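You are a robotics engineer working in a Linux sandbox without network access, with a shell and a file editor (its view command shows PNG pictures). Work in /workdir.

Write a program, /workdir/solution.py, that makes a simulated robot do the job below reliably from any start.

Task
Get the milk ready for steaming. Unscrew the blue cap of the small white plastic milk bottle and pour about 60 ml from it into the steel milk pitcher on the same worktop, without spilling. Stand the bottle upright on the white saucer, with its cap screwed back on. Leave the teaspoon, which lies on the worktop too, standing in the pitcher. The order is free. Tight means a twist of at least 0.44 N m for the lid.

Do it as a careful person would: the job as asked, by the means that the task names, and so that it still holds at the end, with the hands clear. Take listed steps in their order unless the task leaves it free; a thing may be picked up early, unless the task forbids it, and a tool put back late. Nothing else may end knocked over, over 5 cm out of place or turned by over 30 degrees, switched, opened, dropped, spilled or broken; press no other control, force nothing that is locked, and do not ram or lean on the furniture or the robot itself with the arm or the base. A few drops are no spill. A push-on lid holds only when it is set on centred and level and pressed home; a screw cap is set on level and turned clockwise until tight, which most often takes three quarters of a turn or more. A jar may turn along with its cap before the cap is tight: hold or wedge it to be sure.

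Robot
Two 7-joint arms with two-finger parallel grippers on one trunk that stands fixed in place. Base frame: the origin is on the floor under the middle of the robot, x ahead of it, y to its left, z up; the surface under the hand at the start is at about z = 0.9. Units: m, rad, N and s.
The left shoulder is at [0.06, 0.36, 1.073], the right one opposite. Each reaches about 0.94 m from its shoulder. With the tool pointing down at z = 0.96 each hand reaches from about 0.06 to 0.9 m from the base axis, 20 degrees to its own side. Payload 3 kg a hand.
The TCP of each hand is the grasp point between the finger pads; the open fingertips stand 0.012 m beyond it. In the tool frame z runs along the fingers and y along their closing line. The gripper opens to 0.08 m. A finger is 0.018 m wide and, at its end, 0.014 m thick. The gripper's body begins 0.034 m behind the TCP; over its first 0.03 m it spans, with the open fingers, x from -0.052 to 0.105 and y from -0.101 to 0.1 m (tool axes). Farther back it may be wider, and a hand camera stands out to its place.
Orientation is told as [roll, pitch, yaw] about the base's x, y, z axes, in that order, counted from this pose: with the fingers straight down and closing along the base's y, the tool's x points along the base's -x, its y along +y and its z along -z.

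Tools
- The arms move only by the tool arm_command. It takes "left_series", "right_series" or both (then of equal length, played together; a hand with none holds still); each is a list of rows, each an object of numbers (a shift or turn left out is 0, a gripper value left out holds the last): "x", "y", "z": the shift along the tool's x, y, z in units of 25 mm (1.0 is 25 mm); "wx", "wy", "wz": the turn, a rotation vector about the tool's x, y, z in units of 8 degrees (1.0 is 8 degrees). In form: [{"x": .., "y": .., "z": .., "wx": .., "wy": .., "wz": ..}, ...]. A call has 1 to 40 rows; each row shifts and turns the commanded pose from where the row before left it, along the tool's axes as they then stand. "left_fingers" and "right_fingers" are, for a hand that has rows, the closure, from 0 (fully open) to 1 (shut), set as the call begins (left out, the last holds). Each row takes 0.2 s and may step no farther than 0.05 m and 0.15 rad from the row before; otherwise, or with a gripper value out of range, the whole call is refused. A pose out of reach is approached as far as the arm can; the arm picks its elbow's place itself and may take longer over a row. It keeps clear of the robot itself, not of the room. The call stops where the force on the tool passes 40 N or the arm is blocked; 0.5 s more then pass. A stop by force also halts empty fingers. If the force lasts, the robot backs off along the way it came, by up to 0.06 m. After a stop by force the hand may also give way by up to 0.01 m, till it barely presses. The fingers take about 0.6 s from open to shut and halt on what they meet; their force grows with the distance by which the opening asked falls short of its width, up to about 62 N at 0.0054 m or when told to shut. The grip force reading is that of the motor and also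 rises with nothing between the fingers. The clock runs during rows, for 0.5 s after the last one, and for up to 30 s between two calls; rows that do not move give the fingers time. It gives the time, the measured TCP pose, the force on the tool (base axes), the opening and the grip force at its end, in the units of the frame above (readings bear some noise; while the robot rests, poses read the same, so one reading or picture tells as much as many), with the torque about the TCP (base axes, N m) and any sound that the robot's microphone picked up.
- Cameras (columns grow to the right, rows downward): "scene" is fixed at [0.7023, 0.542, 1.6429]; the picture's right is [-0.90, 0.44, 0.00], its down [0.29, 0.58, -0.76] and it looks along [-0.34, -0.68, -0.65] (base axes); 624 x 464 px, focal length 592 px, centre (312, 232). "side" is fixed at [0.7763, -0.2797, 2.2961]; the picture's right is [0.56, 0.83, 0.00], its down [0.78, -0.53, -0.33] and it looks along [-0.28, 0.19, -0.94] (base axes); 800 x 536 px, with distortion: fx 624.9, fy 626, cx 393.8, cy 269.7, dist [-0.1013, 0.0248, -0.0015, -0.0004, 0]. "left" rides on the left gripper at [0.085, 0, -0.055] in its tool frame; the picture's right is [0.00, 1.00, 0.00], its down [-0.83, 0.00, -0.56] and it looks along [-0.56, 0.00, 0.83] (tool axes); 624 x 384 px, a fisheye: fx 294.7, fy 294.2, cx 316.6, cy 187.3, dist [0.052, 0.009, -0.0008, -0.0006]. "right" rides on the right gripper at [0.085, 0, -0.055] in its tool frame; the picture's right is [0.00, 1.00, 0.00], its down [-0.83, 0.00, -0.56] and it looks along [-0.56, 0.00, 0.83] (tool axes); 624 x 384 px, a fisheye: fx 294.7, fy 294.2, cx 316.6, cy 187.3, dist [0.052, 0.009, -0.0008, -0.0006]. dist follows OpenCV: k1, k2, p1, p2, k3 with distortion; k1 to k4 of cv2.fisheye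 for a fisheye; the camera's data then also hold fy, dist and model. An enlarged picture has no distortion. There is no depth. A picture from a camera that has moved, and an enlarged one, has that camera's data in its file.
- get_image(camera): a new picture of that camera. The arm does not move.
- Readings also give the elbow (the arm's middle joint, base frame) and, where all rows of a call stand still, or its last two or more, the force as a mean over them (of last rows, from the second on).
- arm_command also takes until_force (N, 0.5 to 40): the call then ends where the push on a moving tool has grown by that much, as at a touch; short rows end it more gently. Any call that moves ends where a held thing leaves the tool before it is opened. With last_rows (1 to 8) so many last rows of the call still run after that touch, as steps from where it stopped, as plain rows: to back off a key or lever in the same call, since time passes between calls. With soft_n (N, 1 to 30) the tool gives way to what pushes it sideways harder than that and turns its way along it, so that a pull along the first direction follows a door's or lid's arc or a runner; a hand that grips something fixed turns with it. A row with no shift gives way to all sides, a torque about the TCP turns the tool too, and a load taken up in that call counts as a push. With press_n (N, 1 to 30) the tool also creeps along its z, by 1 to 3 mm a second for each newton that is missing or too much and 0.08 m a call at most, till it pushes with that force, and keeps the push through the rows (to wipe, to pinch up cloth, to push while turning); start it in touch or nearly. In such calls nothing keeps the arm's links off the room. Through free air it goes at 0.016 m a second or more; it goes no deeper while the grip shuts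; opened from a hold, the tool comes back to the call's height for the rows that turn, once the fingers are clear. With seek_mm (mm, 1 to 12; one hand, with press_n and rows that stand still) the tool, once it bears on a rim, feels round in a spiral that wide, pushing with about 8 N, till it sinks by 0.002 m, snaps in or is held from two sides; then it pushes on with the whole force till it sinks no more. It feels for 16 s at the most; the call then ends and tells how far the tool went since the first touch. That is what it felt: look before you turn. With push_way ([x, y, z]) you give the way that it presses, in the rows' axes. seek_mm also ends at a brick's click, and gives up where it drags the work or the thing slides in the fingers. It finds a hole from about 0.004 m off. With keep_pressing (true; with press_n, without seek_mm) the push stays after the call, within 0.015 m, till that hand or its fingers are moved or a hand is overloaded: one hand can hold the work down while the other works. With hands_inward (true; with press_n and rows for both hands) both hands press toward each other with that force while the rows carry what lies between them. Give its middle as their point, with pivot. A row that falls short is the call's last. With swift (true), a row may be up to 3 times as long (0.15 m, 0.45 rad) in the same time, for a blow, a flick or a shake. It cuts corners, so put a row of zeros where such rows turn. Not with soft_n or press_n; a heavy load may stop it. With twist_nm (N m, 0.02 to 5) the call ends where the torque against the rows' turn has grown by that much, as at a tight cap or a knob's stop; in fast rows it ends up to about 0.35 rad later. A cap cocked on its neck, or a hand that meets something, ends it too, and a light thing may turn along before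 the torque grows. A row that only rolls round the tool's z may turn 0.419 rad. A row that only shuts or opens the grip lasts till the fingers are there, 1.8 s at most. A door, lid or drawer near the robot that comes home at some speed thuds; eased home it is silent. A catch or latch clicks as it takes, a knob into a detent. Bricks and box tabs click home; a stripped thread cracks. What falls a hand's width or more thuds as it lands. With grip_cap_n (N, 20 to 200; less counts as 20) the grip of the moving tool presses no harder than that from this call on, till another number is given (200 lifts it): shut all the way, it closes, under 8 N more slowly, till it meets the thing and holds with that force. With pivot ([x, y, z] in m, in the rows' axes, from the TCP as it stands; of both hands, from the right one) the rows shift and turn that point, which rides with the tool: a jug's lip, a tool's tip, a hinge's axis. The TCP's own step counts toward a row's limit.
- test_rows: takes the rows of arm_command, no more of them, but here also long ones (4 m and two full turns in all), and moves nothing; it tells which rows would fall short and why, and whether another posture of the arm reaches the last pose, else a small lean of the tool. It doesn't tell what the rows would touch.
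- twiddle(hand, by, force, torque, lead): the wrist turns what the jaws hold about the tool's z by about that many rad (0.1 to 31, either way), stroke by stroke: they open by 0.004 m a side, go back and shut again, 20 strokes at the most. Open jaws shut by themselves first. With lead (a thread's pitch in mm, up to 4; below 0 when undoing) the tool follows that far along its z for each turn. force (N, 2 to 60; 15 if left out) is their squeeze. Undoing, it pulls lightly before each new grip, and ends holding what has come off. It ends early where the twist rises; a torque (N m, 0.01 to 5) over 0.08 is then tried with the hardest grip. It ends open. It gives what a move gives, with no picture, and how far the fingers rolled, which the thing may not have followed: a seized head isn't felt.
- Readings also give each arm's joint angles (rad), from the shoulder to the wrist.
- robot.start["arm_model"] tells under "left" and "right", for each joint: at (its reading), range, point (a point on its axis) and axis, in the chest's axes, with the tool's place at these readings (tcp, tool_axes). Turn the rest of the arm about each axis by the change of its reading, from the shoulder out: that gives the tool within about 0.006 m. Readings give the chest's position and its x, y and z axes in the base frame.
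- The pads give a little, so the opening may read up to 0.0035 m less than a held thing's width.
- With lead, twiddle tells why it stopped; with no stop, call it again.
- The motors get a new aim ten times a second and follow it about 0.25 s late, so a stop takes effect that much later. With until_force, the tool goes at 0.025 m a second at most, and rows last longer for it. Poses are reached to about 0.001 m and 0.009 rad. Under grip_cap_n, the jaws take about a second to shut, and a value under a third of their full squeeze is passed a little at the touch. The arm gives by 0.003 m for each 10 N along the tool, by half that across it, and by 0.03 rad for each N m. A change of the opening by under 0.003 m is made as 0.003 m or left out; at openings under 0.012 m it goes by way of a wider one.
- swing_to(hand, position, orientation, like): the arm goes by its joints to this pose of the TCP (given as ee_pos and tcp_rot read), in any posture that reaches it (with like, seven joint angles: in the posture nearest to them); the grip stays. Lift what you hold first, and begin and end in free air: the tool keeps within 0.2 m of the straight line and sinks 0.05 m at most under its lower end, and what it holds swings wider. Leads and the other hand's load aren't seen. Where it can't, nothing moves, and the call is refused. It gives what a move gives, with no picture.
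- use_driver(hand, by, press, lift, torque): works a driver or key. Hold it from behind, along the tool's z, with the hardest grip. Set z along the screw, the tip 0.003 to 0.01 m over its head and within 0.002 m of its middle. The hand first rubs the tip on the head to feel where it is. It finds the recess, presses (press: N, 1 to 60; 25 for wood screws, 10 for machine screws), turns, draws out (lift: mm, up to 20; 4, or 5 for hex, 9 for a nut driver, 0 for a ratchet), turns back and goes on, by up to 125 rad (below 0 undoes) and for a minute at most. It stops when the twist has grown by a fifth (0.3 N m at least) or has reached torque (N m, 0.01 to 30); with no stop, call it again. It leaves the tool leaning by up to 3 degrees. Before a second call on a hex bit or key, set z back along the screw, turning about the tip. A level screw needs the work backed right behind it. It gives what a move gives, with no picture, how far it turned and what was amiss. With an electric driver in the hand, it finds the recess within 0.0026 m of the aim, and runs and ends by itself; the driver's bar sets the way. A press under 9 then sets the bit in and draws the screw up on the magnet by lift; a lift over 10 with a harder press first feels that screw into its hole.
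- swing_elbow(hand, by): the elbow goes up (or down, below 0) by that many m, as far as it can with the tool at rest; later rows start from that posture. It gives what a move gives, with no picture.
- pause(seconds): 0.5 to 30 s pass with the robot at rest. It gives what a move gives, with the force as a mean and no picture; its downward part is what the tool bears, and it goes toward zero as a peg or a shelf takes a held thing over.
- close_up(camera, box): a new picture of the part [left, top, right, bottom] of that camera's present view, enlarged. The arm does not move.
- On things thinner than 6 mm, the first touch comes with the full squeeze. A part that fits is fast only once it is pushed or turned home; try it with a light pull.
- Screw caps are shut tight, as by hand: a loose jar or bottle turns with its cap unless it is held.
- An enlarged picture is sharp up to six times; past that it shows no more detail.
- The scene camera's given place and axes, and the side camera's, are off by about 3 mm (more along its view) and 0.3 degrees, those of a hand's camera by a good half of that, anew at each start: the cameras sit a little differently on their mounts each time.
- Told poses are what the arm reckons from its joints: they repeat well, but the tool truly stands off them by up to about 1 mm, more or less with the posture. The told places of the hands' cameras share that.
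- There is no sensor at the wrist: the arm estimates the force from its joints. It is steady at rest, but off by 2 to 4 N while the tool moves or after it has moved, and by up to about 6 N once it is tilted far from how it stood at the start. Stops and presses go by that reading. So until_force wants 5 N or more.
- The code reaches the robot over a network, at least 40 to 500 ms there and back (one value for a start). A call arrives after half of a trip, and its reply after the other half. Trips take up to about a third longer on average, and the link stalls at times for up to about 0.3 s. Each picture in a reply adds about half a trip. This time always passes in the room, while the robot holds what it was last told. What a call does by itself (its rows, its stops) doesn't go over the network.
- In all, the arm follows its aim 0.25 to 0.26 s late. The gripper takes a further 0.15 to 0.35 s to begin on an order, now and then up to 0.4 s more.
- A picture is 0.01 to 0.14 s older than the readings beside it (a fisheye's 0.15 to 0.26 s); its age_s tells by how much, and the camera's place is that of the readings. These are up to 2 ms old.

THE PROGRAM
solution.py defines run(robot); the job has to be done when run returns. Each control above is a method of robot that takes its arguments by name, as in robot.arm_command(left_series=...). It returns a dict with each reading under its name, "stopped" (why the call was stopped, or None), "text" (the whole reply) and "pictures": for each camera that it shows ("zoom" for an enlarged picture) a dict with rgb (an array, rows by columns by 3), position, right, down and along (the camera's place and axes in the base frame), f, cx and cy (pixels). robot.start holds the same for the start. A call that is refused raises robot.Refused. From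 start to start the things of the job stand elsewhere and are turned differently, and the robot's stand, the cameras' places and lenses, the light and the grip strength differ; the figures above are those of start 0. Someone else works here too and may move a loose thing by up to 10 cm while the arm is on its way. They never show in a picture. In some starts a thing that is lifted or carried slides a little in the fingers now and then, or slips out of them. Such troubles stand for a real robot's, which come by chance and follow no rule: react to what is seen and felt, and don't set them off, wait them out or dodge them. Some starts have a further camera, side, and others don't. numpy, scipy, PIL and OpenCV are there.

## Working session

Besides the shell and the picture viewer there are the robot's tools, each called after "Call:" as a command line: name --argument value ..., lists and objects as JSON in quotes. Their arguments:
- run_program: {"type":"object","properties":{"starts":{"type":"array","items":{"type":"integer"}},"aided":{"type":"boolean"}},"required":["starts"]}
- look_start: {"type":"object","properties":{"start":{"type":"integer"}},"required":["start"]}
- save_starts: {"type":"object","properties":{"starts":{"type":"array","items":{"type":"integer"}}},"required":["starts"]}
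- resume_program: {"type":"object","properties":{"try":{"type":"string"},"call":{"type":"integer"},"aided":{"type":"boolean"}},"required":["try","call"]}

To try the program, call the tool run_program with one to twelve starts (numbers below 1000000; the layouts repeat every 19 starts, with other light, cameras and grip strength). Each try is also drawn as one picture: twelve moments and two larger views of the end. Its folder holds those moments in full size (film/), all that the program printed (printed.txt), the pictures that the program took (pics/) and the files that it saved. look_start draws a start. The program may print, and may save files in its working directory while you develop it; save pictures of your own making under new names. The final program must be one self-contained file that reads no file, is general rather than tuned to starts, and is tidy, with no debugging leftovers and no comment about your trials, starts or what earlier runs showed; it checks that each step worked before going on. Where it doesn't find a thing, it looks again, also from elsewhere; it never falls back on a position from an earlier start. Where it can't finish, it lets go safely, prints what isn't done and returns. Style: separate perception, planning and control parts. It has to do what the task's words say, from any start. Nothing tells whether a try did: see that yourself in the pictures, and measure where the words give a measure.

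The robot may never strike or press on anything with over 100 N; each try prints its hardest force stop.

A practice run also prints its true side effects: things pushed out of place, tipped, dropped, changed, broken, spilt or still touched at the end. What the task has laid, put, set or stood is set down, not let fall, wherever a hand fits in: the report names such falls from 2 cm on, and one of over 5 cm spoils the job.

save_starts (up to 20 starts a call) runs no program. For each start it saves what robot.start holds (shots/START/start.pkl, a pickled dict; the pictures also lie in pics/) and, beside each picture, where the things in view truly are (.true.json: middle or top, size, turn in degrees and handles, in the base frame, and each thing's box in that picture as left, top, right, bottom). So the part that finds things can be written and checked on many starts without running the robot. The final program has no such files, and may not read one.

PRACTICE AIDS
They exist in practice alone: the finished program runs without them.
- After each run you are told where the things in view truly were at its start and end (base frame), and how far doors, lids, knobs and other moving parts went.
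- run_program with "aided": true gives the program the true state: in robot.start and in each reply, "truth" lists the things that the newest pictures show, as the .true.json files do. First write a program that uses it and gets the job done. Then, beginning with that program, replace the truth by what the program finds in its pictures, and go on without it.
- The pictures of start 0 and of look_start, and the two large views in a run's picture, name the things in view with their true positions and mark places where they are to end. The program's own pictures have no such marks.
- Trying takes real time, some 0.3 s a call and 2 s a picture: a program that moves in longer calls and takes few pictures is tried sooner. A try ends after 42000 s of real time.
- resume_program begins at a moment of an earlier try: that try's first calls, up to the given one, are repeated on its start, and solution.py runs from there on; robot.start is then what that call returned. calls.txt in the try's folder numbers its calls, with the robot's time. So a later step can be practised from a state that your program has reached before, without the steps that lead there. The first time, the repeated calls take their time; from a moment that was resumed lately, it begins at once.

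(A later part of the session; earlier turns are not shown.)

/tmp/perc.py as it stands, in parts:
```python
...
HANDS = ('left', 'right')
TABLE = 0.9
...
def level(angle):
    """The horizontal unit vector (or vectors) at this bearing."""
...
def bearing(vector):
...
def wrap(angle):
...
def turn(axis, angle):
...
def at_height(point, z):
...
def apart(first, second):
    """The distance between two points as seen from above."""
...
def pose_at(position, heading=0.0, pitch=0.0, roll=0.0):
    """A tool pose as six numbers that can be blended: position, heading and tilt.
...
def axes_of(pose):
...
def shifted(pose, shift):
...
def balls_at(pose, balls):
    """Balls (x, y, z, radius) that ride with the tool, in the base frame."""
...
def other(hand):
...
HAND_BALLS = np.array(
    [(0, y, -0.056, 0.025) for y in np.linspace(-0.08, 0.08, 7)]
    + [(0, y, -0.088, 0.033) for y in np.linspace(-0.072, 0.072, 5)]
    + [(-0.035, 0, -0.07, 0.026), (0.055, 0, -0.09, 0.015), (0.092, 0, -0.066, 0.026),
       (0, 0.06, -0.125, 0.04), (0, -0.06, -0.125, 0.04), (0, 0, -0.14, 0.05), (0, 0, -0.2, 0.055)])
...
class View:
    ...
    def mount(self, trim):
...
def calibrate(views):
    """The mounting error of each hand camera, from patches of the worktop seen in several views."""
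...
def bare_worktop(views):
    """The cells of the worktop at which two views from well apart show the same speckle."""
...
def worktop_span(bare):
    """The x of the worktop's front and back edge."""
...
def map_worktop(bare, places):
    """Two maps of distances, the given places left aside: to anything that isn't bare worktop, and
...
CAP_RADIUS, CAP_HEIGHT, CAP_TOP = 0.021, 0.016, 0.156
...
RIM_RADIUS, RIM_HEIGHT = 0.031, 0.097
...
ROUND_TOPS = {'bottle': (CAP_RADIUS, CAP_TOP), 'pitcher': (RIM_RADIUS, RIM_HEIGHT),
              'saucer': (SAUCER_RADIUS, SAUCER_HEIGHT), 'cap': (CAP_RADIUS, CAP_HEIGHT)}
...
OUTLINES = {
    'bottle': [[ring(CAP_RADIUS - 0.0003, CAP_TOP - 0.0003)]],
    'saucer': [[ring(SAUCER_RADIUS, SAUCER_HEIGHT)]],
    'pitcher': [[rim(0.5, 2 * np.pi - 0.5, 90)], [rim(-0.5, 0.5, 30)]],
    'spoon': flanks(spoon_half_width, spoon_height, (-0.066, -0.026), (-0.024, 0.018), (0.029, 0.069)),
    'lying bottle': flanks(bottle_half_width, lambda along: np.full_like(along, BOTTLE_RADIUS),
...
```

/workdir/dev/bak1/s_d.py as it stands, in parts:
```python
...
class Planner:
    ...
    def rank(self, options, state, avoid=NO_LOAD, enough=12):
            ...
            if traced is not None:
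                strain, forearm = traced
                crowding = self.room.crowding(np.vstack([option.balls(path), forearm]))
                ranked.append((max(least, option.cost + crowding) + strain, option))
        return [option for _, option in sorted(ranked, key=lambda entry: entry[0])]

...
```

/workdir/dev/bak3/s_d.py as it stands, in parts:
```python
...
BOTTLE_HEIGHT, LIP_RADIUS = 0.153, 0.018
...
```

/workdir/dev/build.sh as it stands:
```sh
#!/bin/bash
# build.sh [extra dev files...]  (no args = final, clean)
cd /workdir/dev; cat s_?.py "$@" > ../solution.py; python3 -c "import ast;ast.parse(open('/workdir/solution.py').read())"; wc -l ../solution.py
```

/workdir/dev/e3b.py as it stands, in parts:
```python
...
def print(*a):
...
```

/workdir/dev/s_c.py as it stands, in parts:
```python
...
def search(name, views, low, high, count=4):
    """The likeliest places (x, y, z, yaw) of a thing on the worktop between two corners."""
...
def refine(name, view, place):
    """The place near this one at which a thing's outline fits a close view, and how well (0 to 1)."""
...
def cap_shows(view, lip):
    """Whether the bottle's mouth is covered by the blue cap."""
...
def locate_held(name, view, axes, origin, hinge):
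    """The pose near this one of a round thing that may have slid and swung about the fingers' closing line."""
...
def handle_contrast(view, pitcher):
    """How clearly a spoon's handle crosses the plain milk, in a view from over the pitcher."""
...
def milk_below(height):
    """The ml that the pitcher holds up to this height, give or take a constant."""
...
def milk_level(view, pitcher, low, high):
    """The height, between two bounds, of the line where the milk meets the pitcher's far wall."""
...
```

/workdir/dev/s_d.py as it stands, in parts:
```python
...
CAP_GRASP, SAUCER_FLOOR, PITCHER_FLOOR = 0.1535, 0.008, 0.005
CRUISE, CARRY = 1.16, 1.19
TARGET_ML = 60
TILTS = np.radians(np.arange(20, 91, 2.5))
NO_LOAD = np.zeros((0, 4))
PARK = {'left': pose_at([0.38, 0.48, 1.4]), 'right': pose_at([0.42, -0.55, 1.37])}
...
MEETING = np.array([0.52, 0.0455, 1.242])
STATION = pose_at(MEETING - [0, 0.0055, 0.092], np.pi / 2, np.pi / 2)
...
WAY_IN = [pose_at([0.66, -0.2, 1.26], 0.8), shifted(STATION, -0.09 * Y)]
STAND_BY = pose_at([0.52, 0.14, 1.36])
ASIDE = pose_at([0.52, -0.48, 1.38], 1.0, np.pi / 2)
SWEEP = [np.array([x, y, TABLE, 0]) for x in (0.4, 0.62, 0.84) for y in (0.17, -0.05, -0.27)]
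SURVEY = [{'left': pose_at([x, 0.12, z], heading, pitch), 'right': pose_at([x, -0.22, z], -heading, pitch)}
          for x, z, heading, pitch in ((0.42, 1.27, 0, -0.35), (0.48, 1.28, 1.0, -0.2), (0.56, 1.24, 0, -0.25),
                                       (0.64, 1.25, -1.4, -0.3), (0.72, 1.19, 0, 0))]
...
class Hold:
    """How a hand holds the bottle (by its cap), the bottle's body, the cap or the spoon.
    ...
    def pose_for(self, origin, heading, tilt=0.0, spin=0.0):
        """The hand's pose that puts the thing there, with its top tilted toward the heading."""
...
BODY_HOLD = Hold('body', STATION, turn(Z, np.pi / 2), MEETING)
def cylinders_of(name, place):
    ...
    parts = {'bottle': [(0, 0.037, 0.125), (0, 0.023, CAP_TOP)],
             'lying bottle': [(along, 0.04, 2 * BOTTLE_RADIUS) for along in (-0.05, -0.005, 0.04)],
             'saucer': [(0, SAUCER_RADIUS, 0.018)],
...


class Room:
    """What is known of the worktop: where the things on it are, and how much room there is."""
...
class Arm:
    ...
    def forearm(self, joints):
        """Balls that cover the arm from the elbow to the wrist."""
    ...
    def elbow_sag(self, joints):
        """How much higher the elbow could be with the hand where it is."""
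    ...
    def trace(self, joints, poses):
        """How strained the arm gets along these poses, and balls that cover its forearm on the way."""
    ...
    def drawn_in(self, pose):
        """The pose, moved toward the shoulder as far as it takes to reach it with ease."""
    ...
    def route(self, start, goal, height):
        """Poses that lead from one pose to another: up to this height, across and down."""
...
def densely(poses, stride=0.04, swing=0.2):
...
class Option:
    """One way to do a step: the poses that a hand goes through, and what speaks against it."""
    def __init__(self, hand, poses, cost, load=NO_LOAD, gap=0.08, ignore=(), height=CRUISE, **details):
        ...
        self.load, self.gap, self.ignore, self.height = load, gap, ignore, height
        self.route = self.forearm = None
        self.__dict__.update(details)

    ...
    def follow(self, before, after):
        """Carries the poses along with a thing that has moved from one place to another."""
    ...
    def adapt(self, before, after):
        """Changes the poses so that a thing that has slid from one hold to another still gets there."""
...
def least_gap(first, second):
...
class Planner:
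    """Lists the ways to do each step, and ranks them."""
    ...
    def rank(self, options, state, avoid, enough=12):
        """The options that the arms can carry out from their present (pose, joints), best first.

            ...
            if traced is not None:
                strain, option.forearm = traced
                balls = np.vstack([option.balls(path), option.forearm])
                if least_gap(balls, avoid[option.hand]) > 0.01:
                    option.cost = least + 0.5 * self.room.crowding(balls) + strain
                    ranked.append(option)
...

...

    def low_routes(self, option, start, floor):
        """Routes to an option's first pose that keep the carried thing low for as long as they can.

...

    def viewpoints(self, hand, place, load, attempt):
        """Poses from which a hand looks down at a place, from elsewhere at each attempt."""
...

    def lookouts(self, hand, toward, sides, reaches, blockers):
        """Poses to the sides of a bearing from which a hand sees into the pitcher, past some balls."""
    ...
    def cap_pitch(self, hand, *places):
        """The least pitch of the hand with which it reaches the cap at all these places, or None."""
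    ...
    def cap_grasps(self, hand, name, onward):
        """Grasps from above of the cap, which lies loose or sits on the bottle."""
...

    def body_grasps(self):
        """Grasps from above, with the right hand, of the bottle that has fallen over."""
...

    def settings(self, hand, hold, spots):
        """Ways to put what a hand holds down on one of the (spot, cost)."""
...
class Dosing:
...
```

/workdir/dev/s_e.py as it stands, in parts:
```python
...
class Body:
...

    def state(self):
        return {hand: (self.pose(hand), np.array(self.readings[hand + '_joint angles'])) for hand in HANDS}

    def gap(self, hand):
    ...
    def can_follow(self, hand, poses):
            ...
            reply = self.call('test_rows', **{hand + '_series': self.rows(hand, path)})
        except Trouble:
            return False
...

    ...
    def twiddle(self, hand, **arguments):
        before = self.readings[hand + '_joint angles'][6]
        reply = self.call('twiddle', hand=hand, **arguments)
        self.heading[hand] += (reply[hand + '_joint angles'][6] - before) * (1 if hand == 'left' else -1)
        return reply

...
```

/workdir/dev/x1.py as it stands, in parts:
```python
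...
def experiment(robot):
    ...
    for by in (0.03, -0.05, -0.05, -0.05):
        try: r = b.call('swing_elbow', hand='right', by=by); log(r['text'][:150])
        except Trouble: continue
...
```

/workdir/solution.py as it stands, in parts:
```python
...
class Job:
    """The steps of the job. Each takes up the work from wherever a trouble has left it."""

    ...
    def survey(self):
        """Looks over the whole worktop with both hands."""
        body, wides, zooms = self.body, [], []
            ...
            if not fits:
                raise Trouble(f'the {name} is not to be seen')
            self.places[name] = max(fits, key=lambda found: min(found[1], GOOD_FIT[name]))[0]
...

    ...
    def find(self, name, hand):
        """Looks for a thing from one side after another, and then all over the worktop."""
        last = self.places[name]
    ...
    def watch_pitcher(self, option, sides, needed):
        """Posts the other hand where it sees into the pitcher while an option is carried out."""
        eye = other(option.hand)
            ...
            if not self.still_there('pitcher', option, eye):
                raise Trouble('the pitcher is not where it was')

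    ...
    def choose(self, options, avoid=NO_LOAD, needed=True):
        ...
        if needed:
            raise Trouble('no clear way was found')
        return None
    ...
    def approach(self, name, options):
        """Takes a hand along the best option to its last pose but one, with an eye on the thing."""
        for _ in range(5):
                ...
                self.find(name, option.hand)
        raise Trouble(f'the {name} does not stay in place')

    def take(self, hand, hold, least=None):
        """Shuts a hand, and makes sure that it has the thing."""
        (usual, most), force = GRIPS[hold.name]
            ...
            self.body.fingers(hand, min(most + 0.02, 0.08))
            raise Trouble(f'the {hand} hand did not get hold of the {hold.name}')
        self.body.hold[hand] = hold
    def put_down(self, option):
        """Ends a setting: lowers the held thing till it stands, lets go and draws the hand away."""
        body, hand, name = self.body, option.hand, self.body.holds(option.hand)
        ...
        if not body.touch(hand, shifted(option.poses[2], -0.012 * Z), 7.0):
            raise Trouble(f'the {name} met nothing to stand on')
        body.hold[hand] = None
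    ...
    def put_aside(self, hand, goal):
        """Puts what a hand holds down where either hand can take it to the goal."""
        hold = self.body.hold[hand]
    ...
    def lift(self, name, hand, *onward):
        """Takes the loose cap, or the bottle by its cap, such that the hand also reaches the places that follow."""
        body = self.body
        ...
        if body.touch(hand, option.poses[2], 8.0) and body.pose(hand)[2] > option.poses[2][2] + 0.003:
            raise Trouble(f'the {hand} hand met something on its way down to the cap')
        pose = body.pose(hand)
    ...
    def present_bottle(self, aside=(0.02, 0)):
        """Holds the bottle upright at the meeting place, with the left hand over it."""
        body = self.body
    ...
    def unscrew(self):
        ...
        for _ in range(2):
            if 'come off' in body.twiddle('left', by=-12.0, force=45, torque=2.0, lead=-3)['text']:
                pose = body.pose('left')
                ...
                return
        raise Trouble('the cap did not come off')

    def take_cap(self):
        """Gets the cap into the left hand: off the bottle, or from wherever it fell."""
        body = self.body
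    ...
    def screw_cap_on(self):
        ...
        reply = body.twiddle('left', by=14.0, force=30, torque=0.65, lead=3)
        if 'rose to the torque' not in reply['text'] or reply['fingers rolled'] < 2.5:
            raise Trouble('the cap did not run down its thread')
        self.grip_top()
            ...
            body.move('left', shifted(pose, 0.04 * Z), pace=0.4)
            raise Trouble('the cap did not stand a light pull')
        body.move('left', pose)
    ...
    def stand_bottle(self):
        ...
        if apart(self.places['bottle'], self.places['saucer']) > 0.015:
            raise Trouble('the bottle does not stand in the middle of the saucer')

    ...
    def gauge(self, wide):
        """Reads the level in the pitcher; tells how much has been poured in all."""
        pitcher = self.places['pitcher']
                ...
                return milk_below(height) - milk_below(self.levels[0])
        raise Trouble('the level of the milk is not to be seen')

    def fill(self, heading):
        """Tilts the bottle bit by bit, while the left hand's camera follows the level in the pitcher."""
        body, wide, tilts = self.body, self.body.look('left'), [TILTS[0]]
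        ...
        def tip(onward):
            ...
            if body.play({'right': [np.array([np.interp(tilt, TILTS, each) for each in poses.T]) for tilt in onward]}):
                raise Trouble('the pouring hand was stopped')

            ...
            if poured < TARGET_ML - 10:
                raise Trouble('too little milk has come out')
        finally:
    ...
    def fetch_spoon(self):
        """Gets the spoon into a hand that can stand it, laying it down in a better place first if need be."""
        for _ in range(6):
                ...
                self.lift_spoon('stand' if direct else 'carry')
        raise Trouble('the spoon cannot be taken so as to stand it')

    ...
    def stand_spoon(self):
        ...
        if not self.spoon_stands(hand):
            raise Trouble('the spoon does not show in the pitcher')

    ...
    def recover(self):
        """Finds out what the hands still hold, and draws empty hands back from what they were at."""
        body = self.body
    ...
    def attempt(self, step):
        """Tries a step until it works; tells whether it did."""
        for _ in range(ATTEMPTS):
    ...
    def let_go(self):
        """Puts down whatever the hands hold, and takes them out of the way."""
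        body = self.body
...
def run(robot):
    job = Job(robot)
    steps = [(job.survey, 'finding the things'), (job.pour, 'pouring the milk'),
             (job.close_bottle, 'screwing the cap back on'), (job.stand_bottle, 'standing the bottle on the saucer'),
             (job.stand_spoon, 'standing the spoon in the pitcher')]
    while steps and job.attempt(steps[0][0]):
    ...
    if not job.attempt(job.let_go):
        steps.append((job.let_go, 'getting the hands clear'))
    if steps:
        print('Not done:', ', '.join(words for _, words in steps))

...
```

```bash
cd /workdir/dev && cat > /tmp/edit_d2.py <<'E'
s=open('s_d.py').read()
def rep(a,b,n=1):
    global s
    assert s.count(a)==n,(a,s.count(a))
    s=s.replace(a,b)
rep("        self.route = self.forearm = None\n","        self.route = None\n")
rep("""                strain, option.forearm = traced
                balls = np.vstack([option.balls(path), option.forearm])
                if least_gap(balls, avoid[option.hand]) > 0.01:
""","""                strain, forearm = traced
                balls = np.vstack([option.balls(path), forearm])
                if least_gap(balls, avoid[option.hand]) > 0.01 and least_gap(forearm, avoid[option.hand]) > 0.03:
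""")
a=s.index("    def low_routes("); b=s.index("    def viewpoints(")
s=s[:a]+'''    def swept(self, option, joints):
        """Balls that cover an arm during an option, with room enough for it not to drop its elbow."""
        traced = self.arms[option.hand].trace(joints, densely(option.poses))
        return np.vstack([option.balls(option.poses), traced[1] + [0, 0, 0, 0.055] if traced else NO_LOAD])

    def carries(self, option, start, hold):
        """Routes to an option's first pose, the better the less far the held thing could fall on the way.

        They lead across to a turning point, up or down there, and on."""
        goal, floor, routes = option.poses[0], RESTING[hold.name], [option.route]
        side = level(bearing(goal - start) + np.pi / 2)
        for lift, share, bow in itertools.product((0.028, 0.045, 0.13), (0, 0.25, 0.5, 0.75, 1), (0, 0.12, -0.12)):
            first, last = [np.r_[at_height(pose, max(pose[2], floor + lift)), pose[3:]] for pose in (start, goal)]
            via = shifted(start + share * (goal - start), bow * side)
            routes.append([first, *[np.r_[at_height(via, end[2]), via[3], end[4:]] for end in (first, last)], last, goal])
        for poses in map(without_repeats, routes):
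            exposure = sum((apart(one, two) + abs(one[2] - two[2])) * (one[2] + two[2] - 2 * floor)
                           for one, two in zip([start] + poses, poses))
            yield Option(option.hand, poses, 40 * exposure + 0.1 * len(poses), hold.balls, 2 * CAP_RADIUS, ['saucer'])

'''+s[b:]
rep("""CRUISE, CARRY = 1.16, 1.19
""","""CRUISE, CARRY = 1.16, 1.19
# The height of a hand while the thing in it rests on the worktop.
RESTING = {'bottle': TABLE + CAP_GRASP, 'spoon': TABLE + 0.016}
""")
rep("""    def body_grasps(self):""","""    def offering(self, hold):
        \"\"\"The way for the left hand to hold the bottle out to the right one.\"\"\"
        pose = hold.pose_for(MEETING + (CAP_TOP - BOTTLE_HEIGHT) * Z, -np.pi / 2)
        return Option('left', [pose], 0, hold.balls, 2 * CAP_RADIUS, height=pose[2])

    def body_grasps(self):""")
open('s_d.py','w').write(s)
E
python3 /tmp/edit_d2.py
cat > s_f.py <<'E'
# ============================================================================================ job

LOOK_RADIUS = {'bottle': 0.05, 'lying bottle': 0.11, 'pitcher': 0.07, 'saucer': 0.085, 'spoon': 0.095, 'cap': 0.05}
GOOD_FIT = {'bottle': 0.45, 'lying bottle': 0.34, 'pitcher': 0.42, 'saucer': 0.4, 'spoon': 0.38, 'cap': 0.4}
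HELD_FIT, LEVEL_FIT, HANDLE_CONTRAST = 0.4, 0.22, 0.25
# For each hold: the openings of the fingers between which it is sound, and the force of the grip.
GRIPS = {'bottle': (0.03, 0.046, 45), 'cap': (0.036, 0.046, 45), 'body': (0.058, 0.074, 50),
         'spoon': (0.0008, 0.012, 60)}
MAY_SHARE_A_PLACE = {'bottle': ['saucer', 'lying bottle'], 'lying bottle': ['saucer', 'bottle', 'spoon'],
                     'saucer': ['bottle'], 'cap': ['saucer'], 'pitcher': ['spoon'], 'spoon': []}
OTHER_POSTURE = {'bottle': 'lying bottle', 'lying bottle': 'bottle'}
ATTEMPTS = 7


class Job:
    """The steps of the job. Each takes up the work from wherever a trouble has left it."""

    def __init__(self, robot):
        self.body, self.planner = Body(robot), Planner(robot.start)
        self.places, self.in_doubt = {}, set()
        self.cap_is_tight = True
        self.spoon_grip = None
        self.levels = []

    # ---- looking

    def survey(self):
        """Looks over the whole worktop with both hands."""
        body, wides, zooms = self.body, [], []
        body.move_both({hand: pose_at([body.pose(hand)[0], SURVEY[0][hand][1], 1.31]) for hand in HANDS})
        for stop in SURVEY:
            body.move_both(stop)
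            for hand in HANDS:
                wides.append(body.look(hand))
                if not stop[hand][3]:
                    zooms.append(body.zoom_box(hand, (160, 0, 472, 300)))
        views, body.trim = wides + zooms, calibrate(wides)
        for view in views:
            view.mount(body.trim[view.camera])
        bare = bare_worktop(wides)
        front, back = worktop_span(bare)
        for name in 'bottle', 'saucer', 'pitcher', 'spoon':
            guesses = self.plausible(name, search(name, views, (front, -0.45), (back - 0.05, 0.36)))
            fits = [max((refine(name, view, guess) for view in views), key=lambda found: found[1])
                    for guess in guesses]
            if not fits:
                raise Trouble(f'the {name} is not to be seen')
            self.places[name] = max(fits, key=lambda found: min(found[1], GOOD_FIT[name]))[0]
        self.planner.room = Room(self.places, *map_worktop(bare, self.places.values()))

    def plausible(self, name, guesses):
        """The guesses at a thing's place at which no other thing is, each on what would bear it there."""
        taken = [place for each, place in self.places.items() if each not in [name, *MAY_SHARE_A_PLACE[name]]]
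        return [self.resting(name, guess) for guess in guesses if all(apart(guess, place) > 0.035 for place in taken)]

    def resting(self, name, place):
        on_saucer = name != 'saucer' and 'saucer' in self.places and apart(place, self.places['saucer']) < 0.04
        return np.r_[at_height(place, TABLE + SAUCER_FLOOR * on_saucer), place[3]]

    def spot(self, name, hand, near):
        """Finds a thing near a place in a hand's present view; tells whether it did."""
        wide = self.body.look(hand)
        for guesses in lambda: [near], lambda: self.plausible(name, search(name, [wide], near - 0.14, near + 0.14, 3)):
            for guess in guesses():
                close = self.body.zoom(wide, guess[:3] + OUTLINES[name][0][0][0, 2] * Z, LOOK_RADIUS[name])
                place, fit = refine(name, close, guess) if close else (None, 0)
                if fit > GOOD_FIT[name]:
                    self.places[name] = place
                    self.in_doubt.discard(name)
                    return True
        return False

    def find(self, name, hand):
        """Looks for a thing from one side after another, and then all over the worktop."""
        last = self.places[name]
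        sweep = [(place, 0) for place in sorted(SWEEP, key=lambda place: apart(place, last))]
        self.in_doubt.add(name)
        for place, attempt in [(last, 0), (last, 1), (last, 2), *sweep, (last, 3), (last, 4), (last, 5)]:
            option = self.choose(self.planner.viewpoints(hand, place, self.body.load(hand), attempt), needed=False)
            if not option:
                continue
            self.go(option)
            if self.spot(name, hand, place):
                return
            if name in OTHER_POSTURE and self.spot(OTHER_POSTURE[name], hand, at_height(place, [TABLE, 0])):
                del self.places[name]
                raise Trouble(f'the {name} has turned out to be the {OTHER_POSTURE[name]}')
        raise Trouble(f'the {name} is not to be seen')

    def measure(self, hand, eye):
        """Sees with a hand's camera how the bottle or the cap lies in the fingers; tells whether it could."""
        body = self.body
        hold, pose = body.hold[hand], body.pose(hand)
        axes, origin = hold.place(pose)
        view = body.zoom(body.look(eye), origin - 0.008 * Z, 0.04)
        axes, origin, fit = locate_held(hold.name, view, axes, origin, axes_of(pose)[:, 1]) if view else (0, 0, 0)
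        if fit > HELD_FIT:
            body.hold[hand] = Hold(hold.name, pose, axes, origin)
        return fit > HELD_FIT

    def mind_load(self, option):
        """Trims an option to how the bottle or the cap now lies in the fingers."""
        before = self.body.hold[option.hand]
        if before and before.name != 'spoon' and self.measure(option.hand, option.hand):
            option.adapt(before, self.body.hold[option.hand])

    def still_there(self, name, option, eye):
        """Whether the thing that an option aims at is seen in its place. Trims the option to it."""
        before = self.places[name]
        if not self.spot(name, eye, before):
            self.in_doubt.add(name)
            return False
        after = self.places[name]
        if apart(before, after) + (0.02 if name == 'pitcher' else 0.06) * abs(wrap(after[3] - before[3])) > 0.012:
            return False
        option.follow(before, np.r_[after[:3], before[3]] if name in ROUND_TOPS else after)
        return True

    def watch_pitcher(self, option, sides, reaches, needed):
        """Posts the other hand where it sees into the pitcher while an option is carried out."""
        eye = other(option.hand)
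        blockers = np.vstack([balls_at(pose, HAND_BALLS) for pose in option.poses[:2]])
        lookout = self.choose(self.planner.lookouts(eye, option.heading, sides, reaches, blockers),
                              self.planner.swept(option, self.body.joints(option.hand)), needed)
        if needed or lookout and lookout.cost < 10:
            self.go(lookout)
            if not self.still_there('pitcher', option, eye):
                raise Trouble('the pitcher is not where it was')

    # ---- getting about

    def choose(self, options, avoid=NO_LOAD, needed=True):
        """The best option that the robot can carry out."""
        body, arms = self.body, self.planner.arms
        avoid = {other(hand): np.vstack([avoid, body.balls(hand), arms[hand].forearm(body.joints(hand))])
                 for hand in HANDS}
        for option in self.planner.rank(options, body.state(), avoid)[:12]:
            if body.can_follow(option.hand, option.route + option.poses[1:]):
                return option
        if needed:
            raise Trouble('no clear way was found')
        return None

    def raise_elbow(self, hand):
        """Brings up an elbow that has sunk, so that the forearm stays over the clutter."""
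        sag = self.planner.arms[hand].elbow_sag(self.body.joints(hand))
        if sag > 0.015:
            self.body.call('swing_elbow', hand=hand, by=float(sag))

    def go(self, option):
        """Takes a hand to an option's first pose; what it has lifted off the worktop is carried low."""
        body, hand, low = self.body, option.hand, None
        self.raise_elbow(hand)
        if body.holds(hand) in RESTING:
            low = self.choose(self.planner.carries(option, body.pose(hand), body.hold[hand]), needed=False)
        body.move(hand, *(low.route + low.poses[1:] if low else option.route))

    def travel(self, hand, goal, height):
        start = self.body.pose(hand)
        if np.abs(start - goal).max() > 0.01:
            self.raise_elbow(hand)
            self.body.move(hand, *self.planner.arms[hand].route(start, goal, height))

    def park(self, *hands):
        for hand in hands:
            self.travel(hand, PARK[hand], 1.3)

    def approach(self, name, options, hand):
        """Takes a hand along the best option to its last pose but one, with an eye on the thing."""
        hidden_before = False
        for _ in range(6):
            if name in self.in_doubt:
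                self.find(name, hand)
            option = self.choose(options())
            if option.hand != hand:
                self.park(hand)
            hand = option.hand
            self.go(option)
            self.mind_load(option)
            if self.still_there(name, option, hand):
                if not self.body.hold[hand]:
                    self.body.fingers(hand, option.gap)
                self.body.move(hand, option.poses[1], pace=0.7)
                if self.still_there(name, option, hand) or hidden_before and name in self.in_doubt:
                    self.in_doubt.discard(name)
                    return option
                hidden_before = name in self.in_doubt
                self.body.move(hand, option.poses[0], pace=0.7)
        raise Trouble(f'the {name} does not stay in place')

    def take(self, hand, hold):
        """Shuts a hand, and makes sure that it has the thing."""
        least, most, force = GRIPS[hold.name]
        if not least < self.body.grip(hand, force) < most:
            self.body.fingers(hand, min(most + 0.02, 0.08))
            raise Trouble(f'the {hand} hand did not get hold of the {hold.name}')
        self.body.hold[hand] = hold

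    def put_down(self, option):
        """Ends a setting: lowers the held thing till it stands, lets go and draws the hand away."""
        body, hand, name = self.body, option.hand, self.body.holds(option.hand)
        body.move(hand, shifted(option.poses[2], 0.008 * Z), pace=0.6)
        if not body.touch(hand, shifted(option.poses[2], -0.012 * Z), 7.0):
            raise Trouble(f'the {name} met nothing to stand on')
        body.hold[hand] = None
        self.places[name] = option.place * [1, 1, 1, name == 'spoon']
        body.fingers(hand, 0.022 if name == 'spoon' else 0.07)
        body.move(hand, shifted(body.pose(hand), 0.035 * Z), pace=0.7)

    def put_aside(self, hand, goal):
        """Puts what a hand holds down where either hand can take it to the goal."""
        hold = self.body.hold[hand]
        spots = self.planner.relay_spots(0.1 if hold.name == 'spoon' else 0.07, goal)
        option = self.choose(self.planner.settings(hand, hold, spots))
        self.go(option)
        self.mind_load(option)
        self.put_down(option)

    # ---- the bottle

    def lift(self, name, hand, *onward):
        """Takes the loose cap, or the bottle by its cap, such that the hand also reaches the places that follow."""
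        body = self.body
        option = self.approach(name, lambda: self.planner.cap_grasps(hand, name, onward), hand)
        if body.touch(hand, option.poses[2], 8.0) and body.pose(hand)[2] > option.poses[2][2] + 0.003:
            raise Trouble(f'the {hand} hand met something on its way down to the cap')
        pose = body.pose(hand)
        self.take(hand, Hold(name, pose, turn(Z, pose[3]), self.places[name][:3] + ROUND_TOPS[name][1] * Z))
        del self.places[name]
        body.move(hand, shifted(pose, 0.028 * Z), pace=0.5)
        self.measure(hand, hand)

    def raise_fallen_bottle(self):
        """If the bottle lies on its side, takes it with the right hand and brings it upright to the meeting place."""
        body = self.body
        if 'lying bottle' in self.places:
            self.park('left')
            option = self.approach('lying bottle', self.planner.body_grasps, 'right')
            if body.touch('right', option.poses[2], 8.0) and body.pose('right')[2] > option.poses[2][2] + 0.006:
                raise Trouble('the right hand met something on its way down to the bottle')
            self.take('right', BODY_HOLD)
            del self.places['lying bottle']
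            body.move('right', option.poses[1], pace=0.7)
            self.travel('right', WAY_IN[0], WAY_IN[0][2])
            body.move('right', WAY_IN[1], STATION)

    def bring_bottle(self, hand, *onward):
        """Gets the closed bottle to hang from this hand, from the other one or from the worktop."""
        body = self.body
        if not self.cap_is_tight:
            raise Trouble('the open bottle has been dropped')
        if not body.holder('bottle') and self.planner.cap_pitch(hand, self.places['bottle']) is None:
            self.park(hand)
            self.lift('bottle', other(hand))
        if body.holds(other(hand)) == 'bottle':
            self.put_aside(other(hand), onward[0])
        if body.holds(hand) != 'bottle':
            self.park(other(hand))
            self.lift('bottle', hand, *onward)

    def hand_over(self):
        """Gives the bottle that hangs from the left hand to the right one, which takes it by its body."""
        body = self.body
        self.park('right')
        option = self.choose([self.planner.offering(body.hold['left'])])
        self.go(option)
        self.mind_load(option)
        body.move('left', option.poses[0])
        body.fingers('right', 0.08, rows=1)
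        body.move('right', *WAY_IN)
        body.move('right', STATION, pace=0.5)
        self.take('right', Hold('body', body.pose('right'), turn(Z, np.pi / 2), MEETING))
        if np.linalg.norm(body.pose('left')[4:]) > 0.05:
            self.grip_top()

    def hand_back(self):
        """If the right hand has the bottle's body, leaves the bottle to hang from the left hand."""
        body = self.body
        if body.holds('right') == 'body':
            if not body.hold['left']:
                self.grip_top()
            body.hold['right'] = None
            body.fingers('right', 0.08)
            body.move('right', shifted(body.pose('right'), -0.09 * Y), pace=0.6)
            body.move('right', WAY_IN[0], PARK['right'])

    def lip(self):
        return self.body.hold['right'].place(self.body.pose('right'))[1]

    def present_bottle(self, aside=(0.02, 0)):
        """Holds the bottle upright at the meeting place, with the left hand over it."""
        now, upright = self.body.pose('right'), self.body.hold['right'].pose_for(MEETING, np.pi / 2)
        if apart(now, upright) > 0.03:
            self.travel('left', PARK['left'] if now[2] > MEETING[2] else STAND_BY, STAND_BY[2])
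        self.travel('right', upright, max(now[2], upright[2]))
        self.travel('left', pose_at(MEETING + [*aside, 0.09]), MEETING[2] + 0.08)

    def hold_bottle_aside(self):
        self.park('left')
        self.travel('right', ASIDE, ASIDE[2])

    def view_bottle(self):
        """Sees how the bottle lies in the right hand, and how the cap lies in the left one if it is there."""
        for aside in (0.02, 0), (0.02, 0.015), (0.01, -0.015):
            self.present_bottle(aside)
            if self.measure('right', 'left') and (not self.body.hold['left'] or self.measure('left', 'left')):
                return
        raise Trouble('the top of the bottle or the cap is not to be seen')

    def grip_top(self):
        """Centres the open left hand on the top of the bottle that the right hand holds, and shuts it."""
        body = self.body
        body.hold['left'] = None
        body.fingers('left', 0.07)
        self.view_bottle()
        self.present_bottle()
        grasp = pose_at(self.lip() + (CAP_GRASP - BOTTLE_HEIGHT) * Z, -np.pi / 2)
        body.move('left', shifted(grasp, 0.04 * Z), grasp, pace=0.8)
        self.shut_on_top()

    def shut_on_top(self):
        pose = self.body.pose('left')
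        self.take('left', Hold('bottle', pose, turn(Z, pose[3]), pose[:3] + (CAP_TOP - CAP_GRASP) * Z))
        self.measure('left', 'left')

    def unscrew(self):
        body = self.body
        body.hold['left'], self.cap_is_tight = None, False
        for _ in range(2):
            if 'come off' in body.twiddle('left', by=-12.0, force=45, torque=2.0, lead=-3)['text']:
                pose = body.pose('left')
                body.hold['left'] = Hold('cap', pose, turn(Z, pose[3]), pose[:3] + (CAP_TOP - CAP_GRASP) * Z)
                body.move('left', shifted(pose, 0.03 * Z), pace=0.4)
                return
        raise Trouble('the cap did not come off')

    def take_cap(self):
        """Gets the cap into the left hand: off the bottle, or from wherever it fell."""
        body = self.body
        if not body.hold['left']:
            self.present_bottle()
            if cap_shows(body.look('left'), self.lip()):
                self.places.pop('cap', None)
                self.grip_top()
            else:
                self.places.setdefault('cap', np.r_[at_height(MEETING, TABLE), 0])
                self.in_doubt.add('cap')
                self.hold_bottle_aside()
                self.lift('cap', 'left')
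        if body.holds('left') == 'bottle':
            self.unscrew()

    def open_bottle(self):
        self.raise_fallen_bottle()
        if self.body.holds('right') != 'body':
            self.bring_bottle('left', at_height(MEETING, TABLE))
            self.hand_over()
        self.take_cap()
        self.view_bottle()

    def screw_cap_on(self):
        body = self.body
        self.open_bottle()
        self.view_bottle()
        seat = body.hold['left'].pose_for(self.lip() + 0.006 * Z, 0)
        body.move('left', shifted(seat, 0.04 * Z), shifted(seat, 0.016 * Z), pace=0.6)
        body.touch('left', shifted(seat, -0.008 * Z), 6.0)
        if body.pose('left')[2] > seat[2] + 0.004:
            body.play({'left': [body.pose('left')] * 5}, press_n=8, seek_mm=4)
        body.hold['left'] = None
        reply = body.twiddle('left', by=14.0, force=30, torque=0.65, lead=3)
        if 'rose to the torque' not in reply['text'] or reply['fingers rolled'] < 2.5:
            raise Trouble('the cap did not run down its thread')
        self.shut_on_top()
        pose = body.pose('left')
        if not body.touch('left', shifted(pose, 0.015 * Z), 8.0):
            body.hold['left'] = Hold('cap', pose, *body.hold['left'].place(pose))
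            body.move('left', shifted(pose, 0.04 * Z), pace=0.4)
            raise Trouble('the cap did not stand a light pull')
        self.cap_is_tight = True
        body.move('left', pose)

    def close_bottle(self):
        if not self.cap_is_tight:
            self.screw_cap_on()

    def stand_bottle(self):
        body, saucer = self.body, self.places['saucer']
        hand = 'left' if self.planner.cap_pitch('left', saucer) == 0 else 'right'
        self.raise_fallen_bottle()
        self.hand_back()
        self.bring_bottle(hand, saucer)
        self.put_down(self.approach('saucer', lambda: self.planner.settings(
            hand, body.hold[hand], [(self.places['saucer'][:3] + SAUCER_FLOOR * Z, 0)]), hand))
        self.find('bottle', hand)
        if apart(self.places['bottle'], self.places['saucer']) > 0.015:
            raise Trouble('the bottle does not stand in the middle of the saucer')

    # ---- pouring

    def pour(self):
        body = self.body
        self.open_bottle()
        if 'pitcher' in self.in_doubt:
            self.hold_bottle_aside()
            self.find('pitcher', 'left')
            self.view_bottle()
        self.travel('left', STAND_BY, STAND_BY[2])
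        option = self.choose(self.planner.pours(body.hold['right']))
        self.go(option)
        option.load = body.load('right')
        self.watch_pitcher(option, 105, (0.27, 0.32), needed=True)
        try:
            body.move('right', option.poses[1], pace=0.5)
            if not self.still_there('pitcher', option, 'left') and 'pitcher' not in self.in_doubt:
                raise Trouble('the pitcher is not where it was')
            self.fill(option.heading)
        finally:
            self.raise_elbow('right')
            body.move('right', option.poses[0], pace=0.5)

    def gauge(self, wide):
        """Reads the level in the pitcher; tells how much has been poured in all."""
        pitcher = self.places['pitcher']
        bounds = self.levels[-1] + np.array([-0.002, 0.008]) if self.levels else (0.025, 0.072)
        for _ in range(2):
            view = self.body.zoom(wide, pitcher[:3] + 0.07 * Z, 0.05)
            height, fit = milk_level(view, pitcher, *bounds) if view else (0, 0)
            if fit > LEVEL_FIT:
                self.levels.append(height)
                self.in_doubt.discard('pitcher')
                return milk_below(height) - milk_below(self.levels[0])
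        self.in_doubt.add('pitcher')
        raise Trouble('the level of the milk is not to be seen')

    def fill(self, heading):
        """Tilts the bottle bit by bit, while the left hand's camera follows the level in the pitcher."""
        body, wide, tilts = self.body, self.body.look('left'), [TILTS[0]]
        poses = np.array([self.planner.pour_pose(body.hold['right'], heading, tilt)[0] for tilt in TILTS])

        def tip(onward):
            tilts.extend(onward)
            if body.play({'right': [np.array([np.interp(tilt, TILTS, each) for each in poses.T]) for tilt in onward]}):
                raise Trouble('the pouring hand was stopped')

        poured, tilt = self.gauge(wide), np.radians(38)
        try:
            for _ in range(3):
                if poured > TARGET_ML - 5:
                    return
                self.raise_elbow('right')
                tip(np.linspace(tilts[-1], tilt, 7)[1:])
                dosing, wait = Dosing(tilt, body.readings['clock'] - 1.5, poured), None
                for _ in range(40):
                    poured = self.gauge(wide)
                    wait = dosing.update(body.readings['clock'], poured)
                    if wait is not None:
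                        break
                    tip(np.linspace(tilts[-1], dosing.tilt, 3)[1:])
                tilt = tilts[-1]
                tip([tilt] * int(round((wait or 0) / 0.2)) + list(tilt - np.radians([7, 13, 16, 16, 16, 16, 16])))
                poured = self.gauge(wide)
            if poured < TARGET_ML - 10:
                raise Trouble('too little milk has come out')
        finally:
            tip(np.linspace(tilts[-1], TILTS[0], 2 + int((tilts[-1] - TILTS[0]) / 0.07))[1:])

    # ---- the spoon

    def nearer_hand(self, name):
        return 'left' if self.places[name][1] > 0 else 'right'

    def lift_spoon(self, kind):
        body = self.body
        option = self.approach('spoon', lambda: self.planner.spoon_grasps(self.places['spoon'], kind),
                               self.nearer_hand('spoon'))
        hand = option.hand
        if body.touch(hand, shifted(option.poses[2], -0.005 * Z), 5.0):
            body.move(hand, shifted(body.pose(hand), 0.0007 * Z))
        self.take(hand, option.hold)
        del self.places['spoon']
        self.spoon_grip = kind
        body.move(hand, shifted(body.pose(hand), 0.028 * Z), pace=0.5)

    def fetch_spoon(self):
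        """Gets the spoon into a hand that can stand it, laying it down in a better place first if need be."""
        for _ in range(8):
            hand = self.body.holder('spoon')
            if hand and self.spoon_grip == 'stand':
                return hand
            if hand:
                self.put_aside(hand, [0.55, 0])
                continue
            self.park(*HANDS)
            if 'spoon' in self.in_doubt:
                self.find('spoon', self.nearer_hand('spoon'))
            else:
                direct = self.choose(self.planner.spoon_grasps(self.places['spoon'], 'stand'), needed=False)
                self.lift_spoon('stand' if direct and direct.cost < 12 else 'carry')
        raise Trouble('the spoon cannot be taken so as to stand it')

    def spoon_stands(self, hand):
        self.park(other(hand))
        self.body.fingers(hand, 0.08, rows=1)
        self.find('pitcher', hand)
        pitcher = self.places['pitcher']
        view = self.body.zoom(self.body.look(hand), pitcher[:3] + RIM_HEIGHT * Z, 0.05)
        return view is not None and handle_contrast(view, pitcher) > HANDLE_CONTRAST

    def stand_spoon(self):
        body = self.body
        maybe_in = 'spoon' in self.in_doubt and apart(self.places['spoon'], self.places['pitcher']) < 0.08
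        if maybe_in and self.spoon_stands(self.nearer_hand('pitcher')):
            return
        hand = self.fetch_spoon()
        self.park(other(hand))
        if 'pitcher' in self.in_doubt:
            self.find('pitcher', hand)
        option = self.choose(self.planner.spoon_standings(hand, body.hold[hand]))
        self.go(option)
        self.watch_pitcher(option, 180, (0.3, 0.4, 0.5), needed=False)
        if body.touch(hand, option.poses[1], 7.0):
            body.move(hand, option.poses[0], pace=0.6)
            self.spoon_grip = 'carry'
            raise Trouble('the spoon met something on its way into the pitcher')
        body.touch(hand, 1.8 * option.poses[2] - 0.8 * option.poses[1], 5.0)
        body.hold[hand], self.places['spoon'] = None, self.places['pitcher']
        self.in_doubt.add('spoon')
        body.fingers(hand, 0.014)
        back = shifted(body.pose(hand), -0.04 * axes_of(body.pose(hand))[:, 2])
        body.move(hand, back, shifted(back, 0.12 * Z), pace=0.6)
        if not self.spoon_stands(hand):
            raise Trouble('the spoon does not show in the pitcher')

    # ---- troubles

    def recover(self):
        """Finds out what the hands still hold, and draws empty hands back from what they were at."""
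        body = self.body
        body.call('pause', seconds=1.5)
        for hand in HANDS:
            hold, pose = body.hold[hand], body.pose(hand)
            if hold and not GRIPS[hold.name][0] < body.gap(hand) < GRIPS[hold.name][1]:
                body.hold[hand], name = None, 'bottle' if hold.name == 'body' else hold.name
                if name != 'bottle' or body.holds(other(hand)) not in ('bottle', 'body'):
                    self.places[name] = self.resting(name, np.r_[hold.place(pose)[1], 0])
                    self.in_doubt.add(name)
            self.raise_elbow(hand)
            if not body.hold[hand] and pose[2] < 1.28:
                back = self.planner.arms[hand].drawn_in(shifted(pose, -0.09 * axes_of(pose)[:, 2]))
                body.play({hand: body.eased(hand, [back], 0.6)})

    def attempt(self, step):
        """Tries a step until it works; tells whether it did."""
        for number in range(ATTEMPTS):
            try:
                if number:
                    self.recover()
                step()
                return True
            except Trouble as trouble:
                print('Trouble:', trouble)
        return False

    def let_go(self):
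        """Puts down whatever the hands hold, and takes them out of the way."""
        body = self.body
        self.recover()
        for hand in HANDS:
            if body.holds(hand) in ('cap', 'spoon'):
                if body.holds('right') == 'body':
                    self.hold_bottle_aside()
                self.put_aside(hand, MEETING)
        self.hand_back()
        if body.holder('bottle'):
            self.put_aside(body.holder('bottle'), MEETING)
        self.park(*HANDS)


def run(robot):
    job = Job(robot)
    steps = [(job.survey, 'finding the things'), (job.pour, 'pouring the milk'),
             (job.close_bottle, 'screwing the cap back on'), (job.stand_bottle, 'standing the bottle on the saucer'),
             (job.stand_spoon, 'standing the spoon in the pitcher')]
    while steps and job.attempt(steps[0][0]):
        del steps[0]
    if not job.attempt(job.let_go):
        steps.append((job.let_go, 'getting the hands clear'))
    if steps:
        print('Not done:', ', '.join(words for _, words in steps))
E
python3 - <<'E'
s=open('/workdir/dev/s_e.py').read()
a="""    def state(self):
        return {hand: (self.pose(hand), np.array(self.readings[hand + '_joint angles'])) for hand in HANDS}
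"""
b="""    def joints(self, hand):
        return np.array(self.readings[hand + '_joint angles'])

    def state(self):
        return {hand: (self.pose(hand), self.joints(hand)) for hand in HANDS}
"""
assert a in s; s=s.replace(a,b)
a="""        before = self.readings[hand + '_joint angles'][6]
        reply = self.call('twiddle', hand=hand, **arguments)
        self.heading[hand] += (reply[hand + '_joint angles'][6] - before) * (1 if hand == 'left' else -1)
"""
b="""        before = self.joints(hand)[6]
        reply = self.call('twiddle', hand=hand, **arguments)
        self.heading[hand] += (self.joints(hand)[6] - before) * (1 if hand == 'left' else -1)
"""
assert a in s; s=s.replace(a,b)
open('/workdir/dev/s_e.py','w').write(s)
s=open('/workdir/dev/s_f.py').read()
s=s.replace("self.spot(OTHER_POSTURE[name], hand, at_height(place, [TABLE, 0]))","self.spot(OTHER_POSTURE[name], hand, place)")
open('/workdir/dev/s_f.py','w').write(s)
E
./build.sh && python3 names.py; awk 'length>120{print FILENAME": "FNR": "length}' s_?.py
```

```text
1757 ../solution.py
undefined set()
unused ['run', '__init__', '__init__', '__init__', '__init__', '__init__', '__init__', '__init__', '__init__', '__init__', '__init__'] ['X']
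self? {'__dict__'}
long [491, 849]
s_c.py: 202: 122
s_d.py: 277: 122
```

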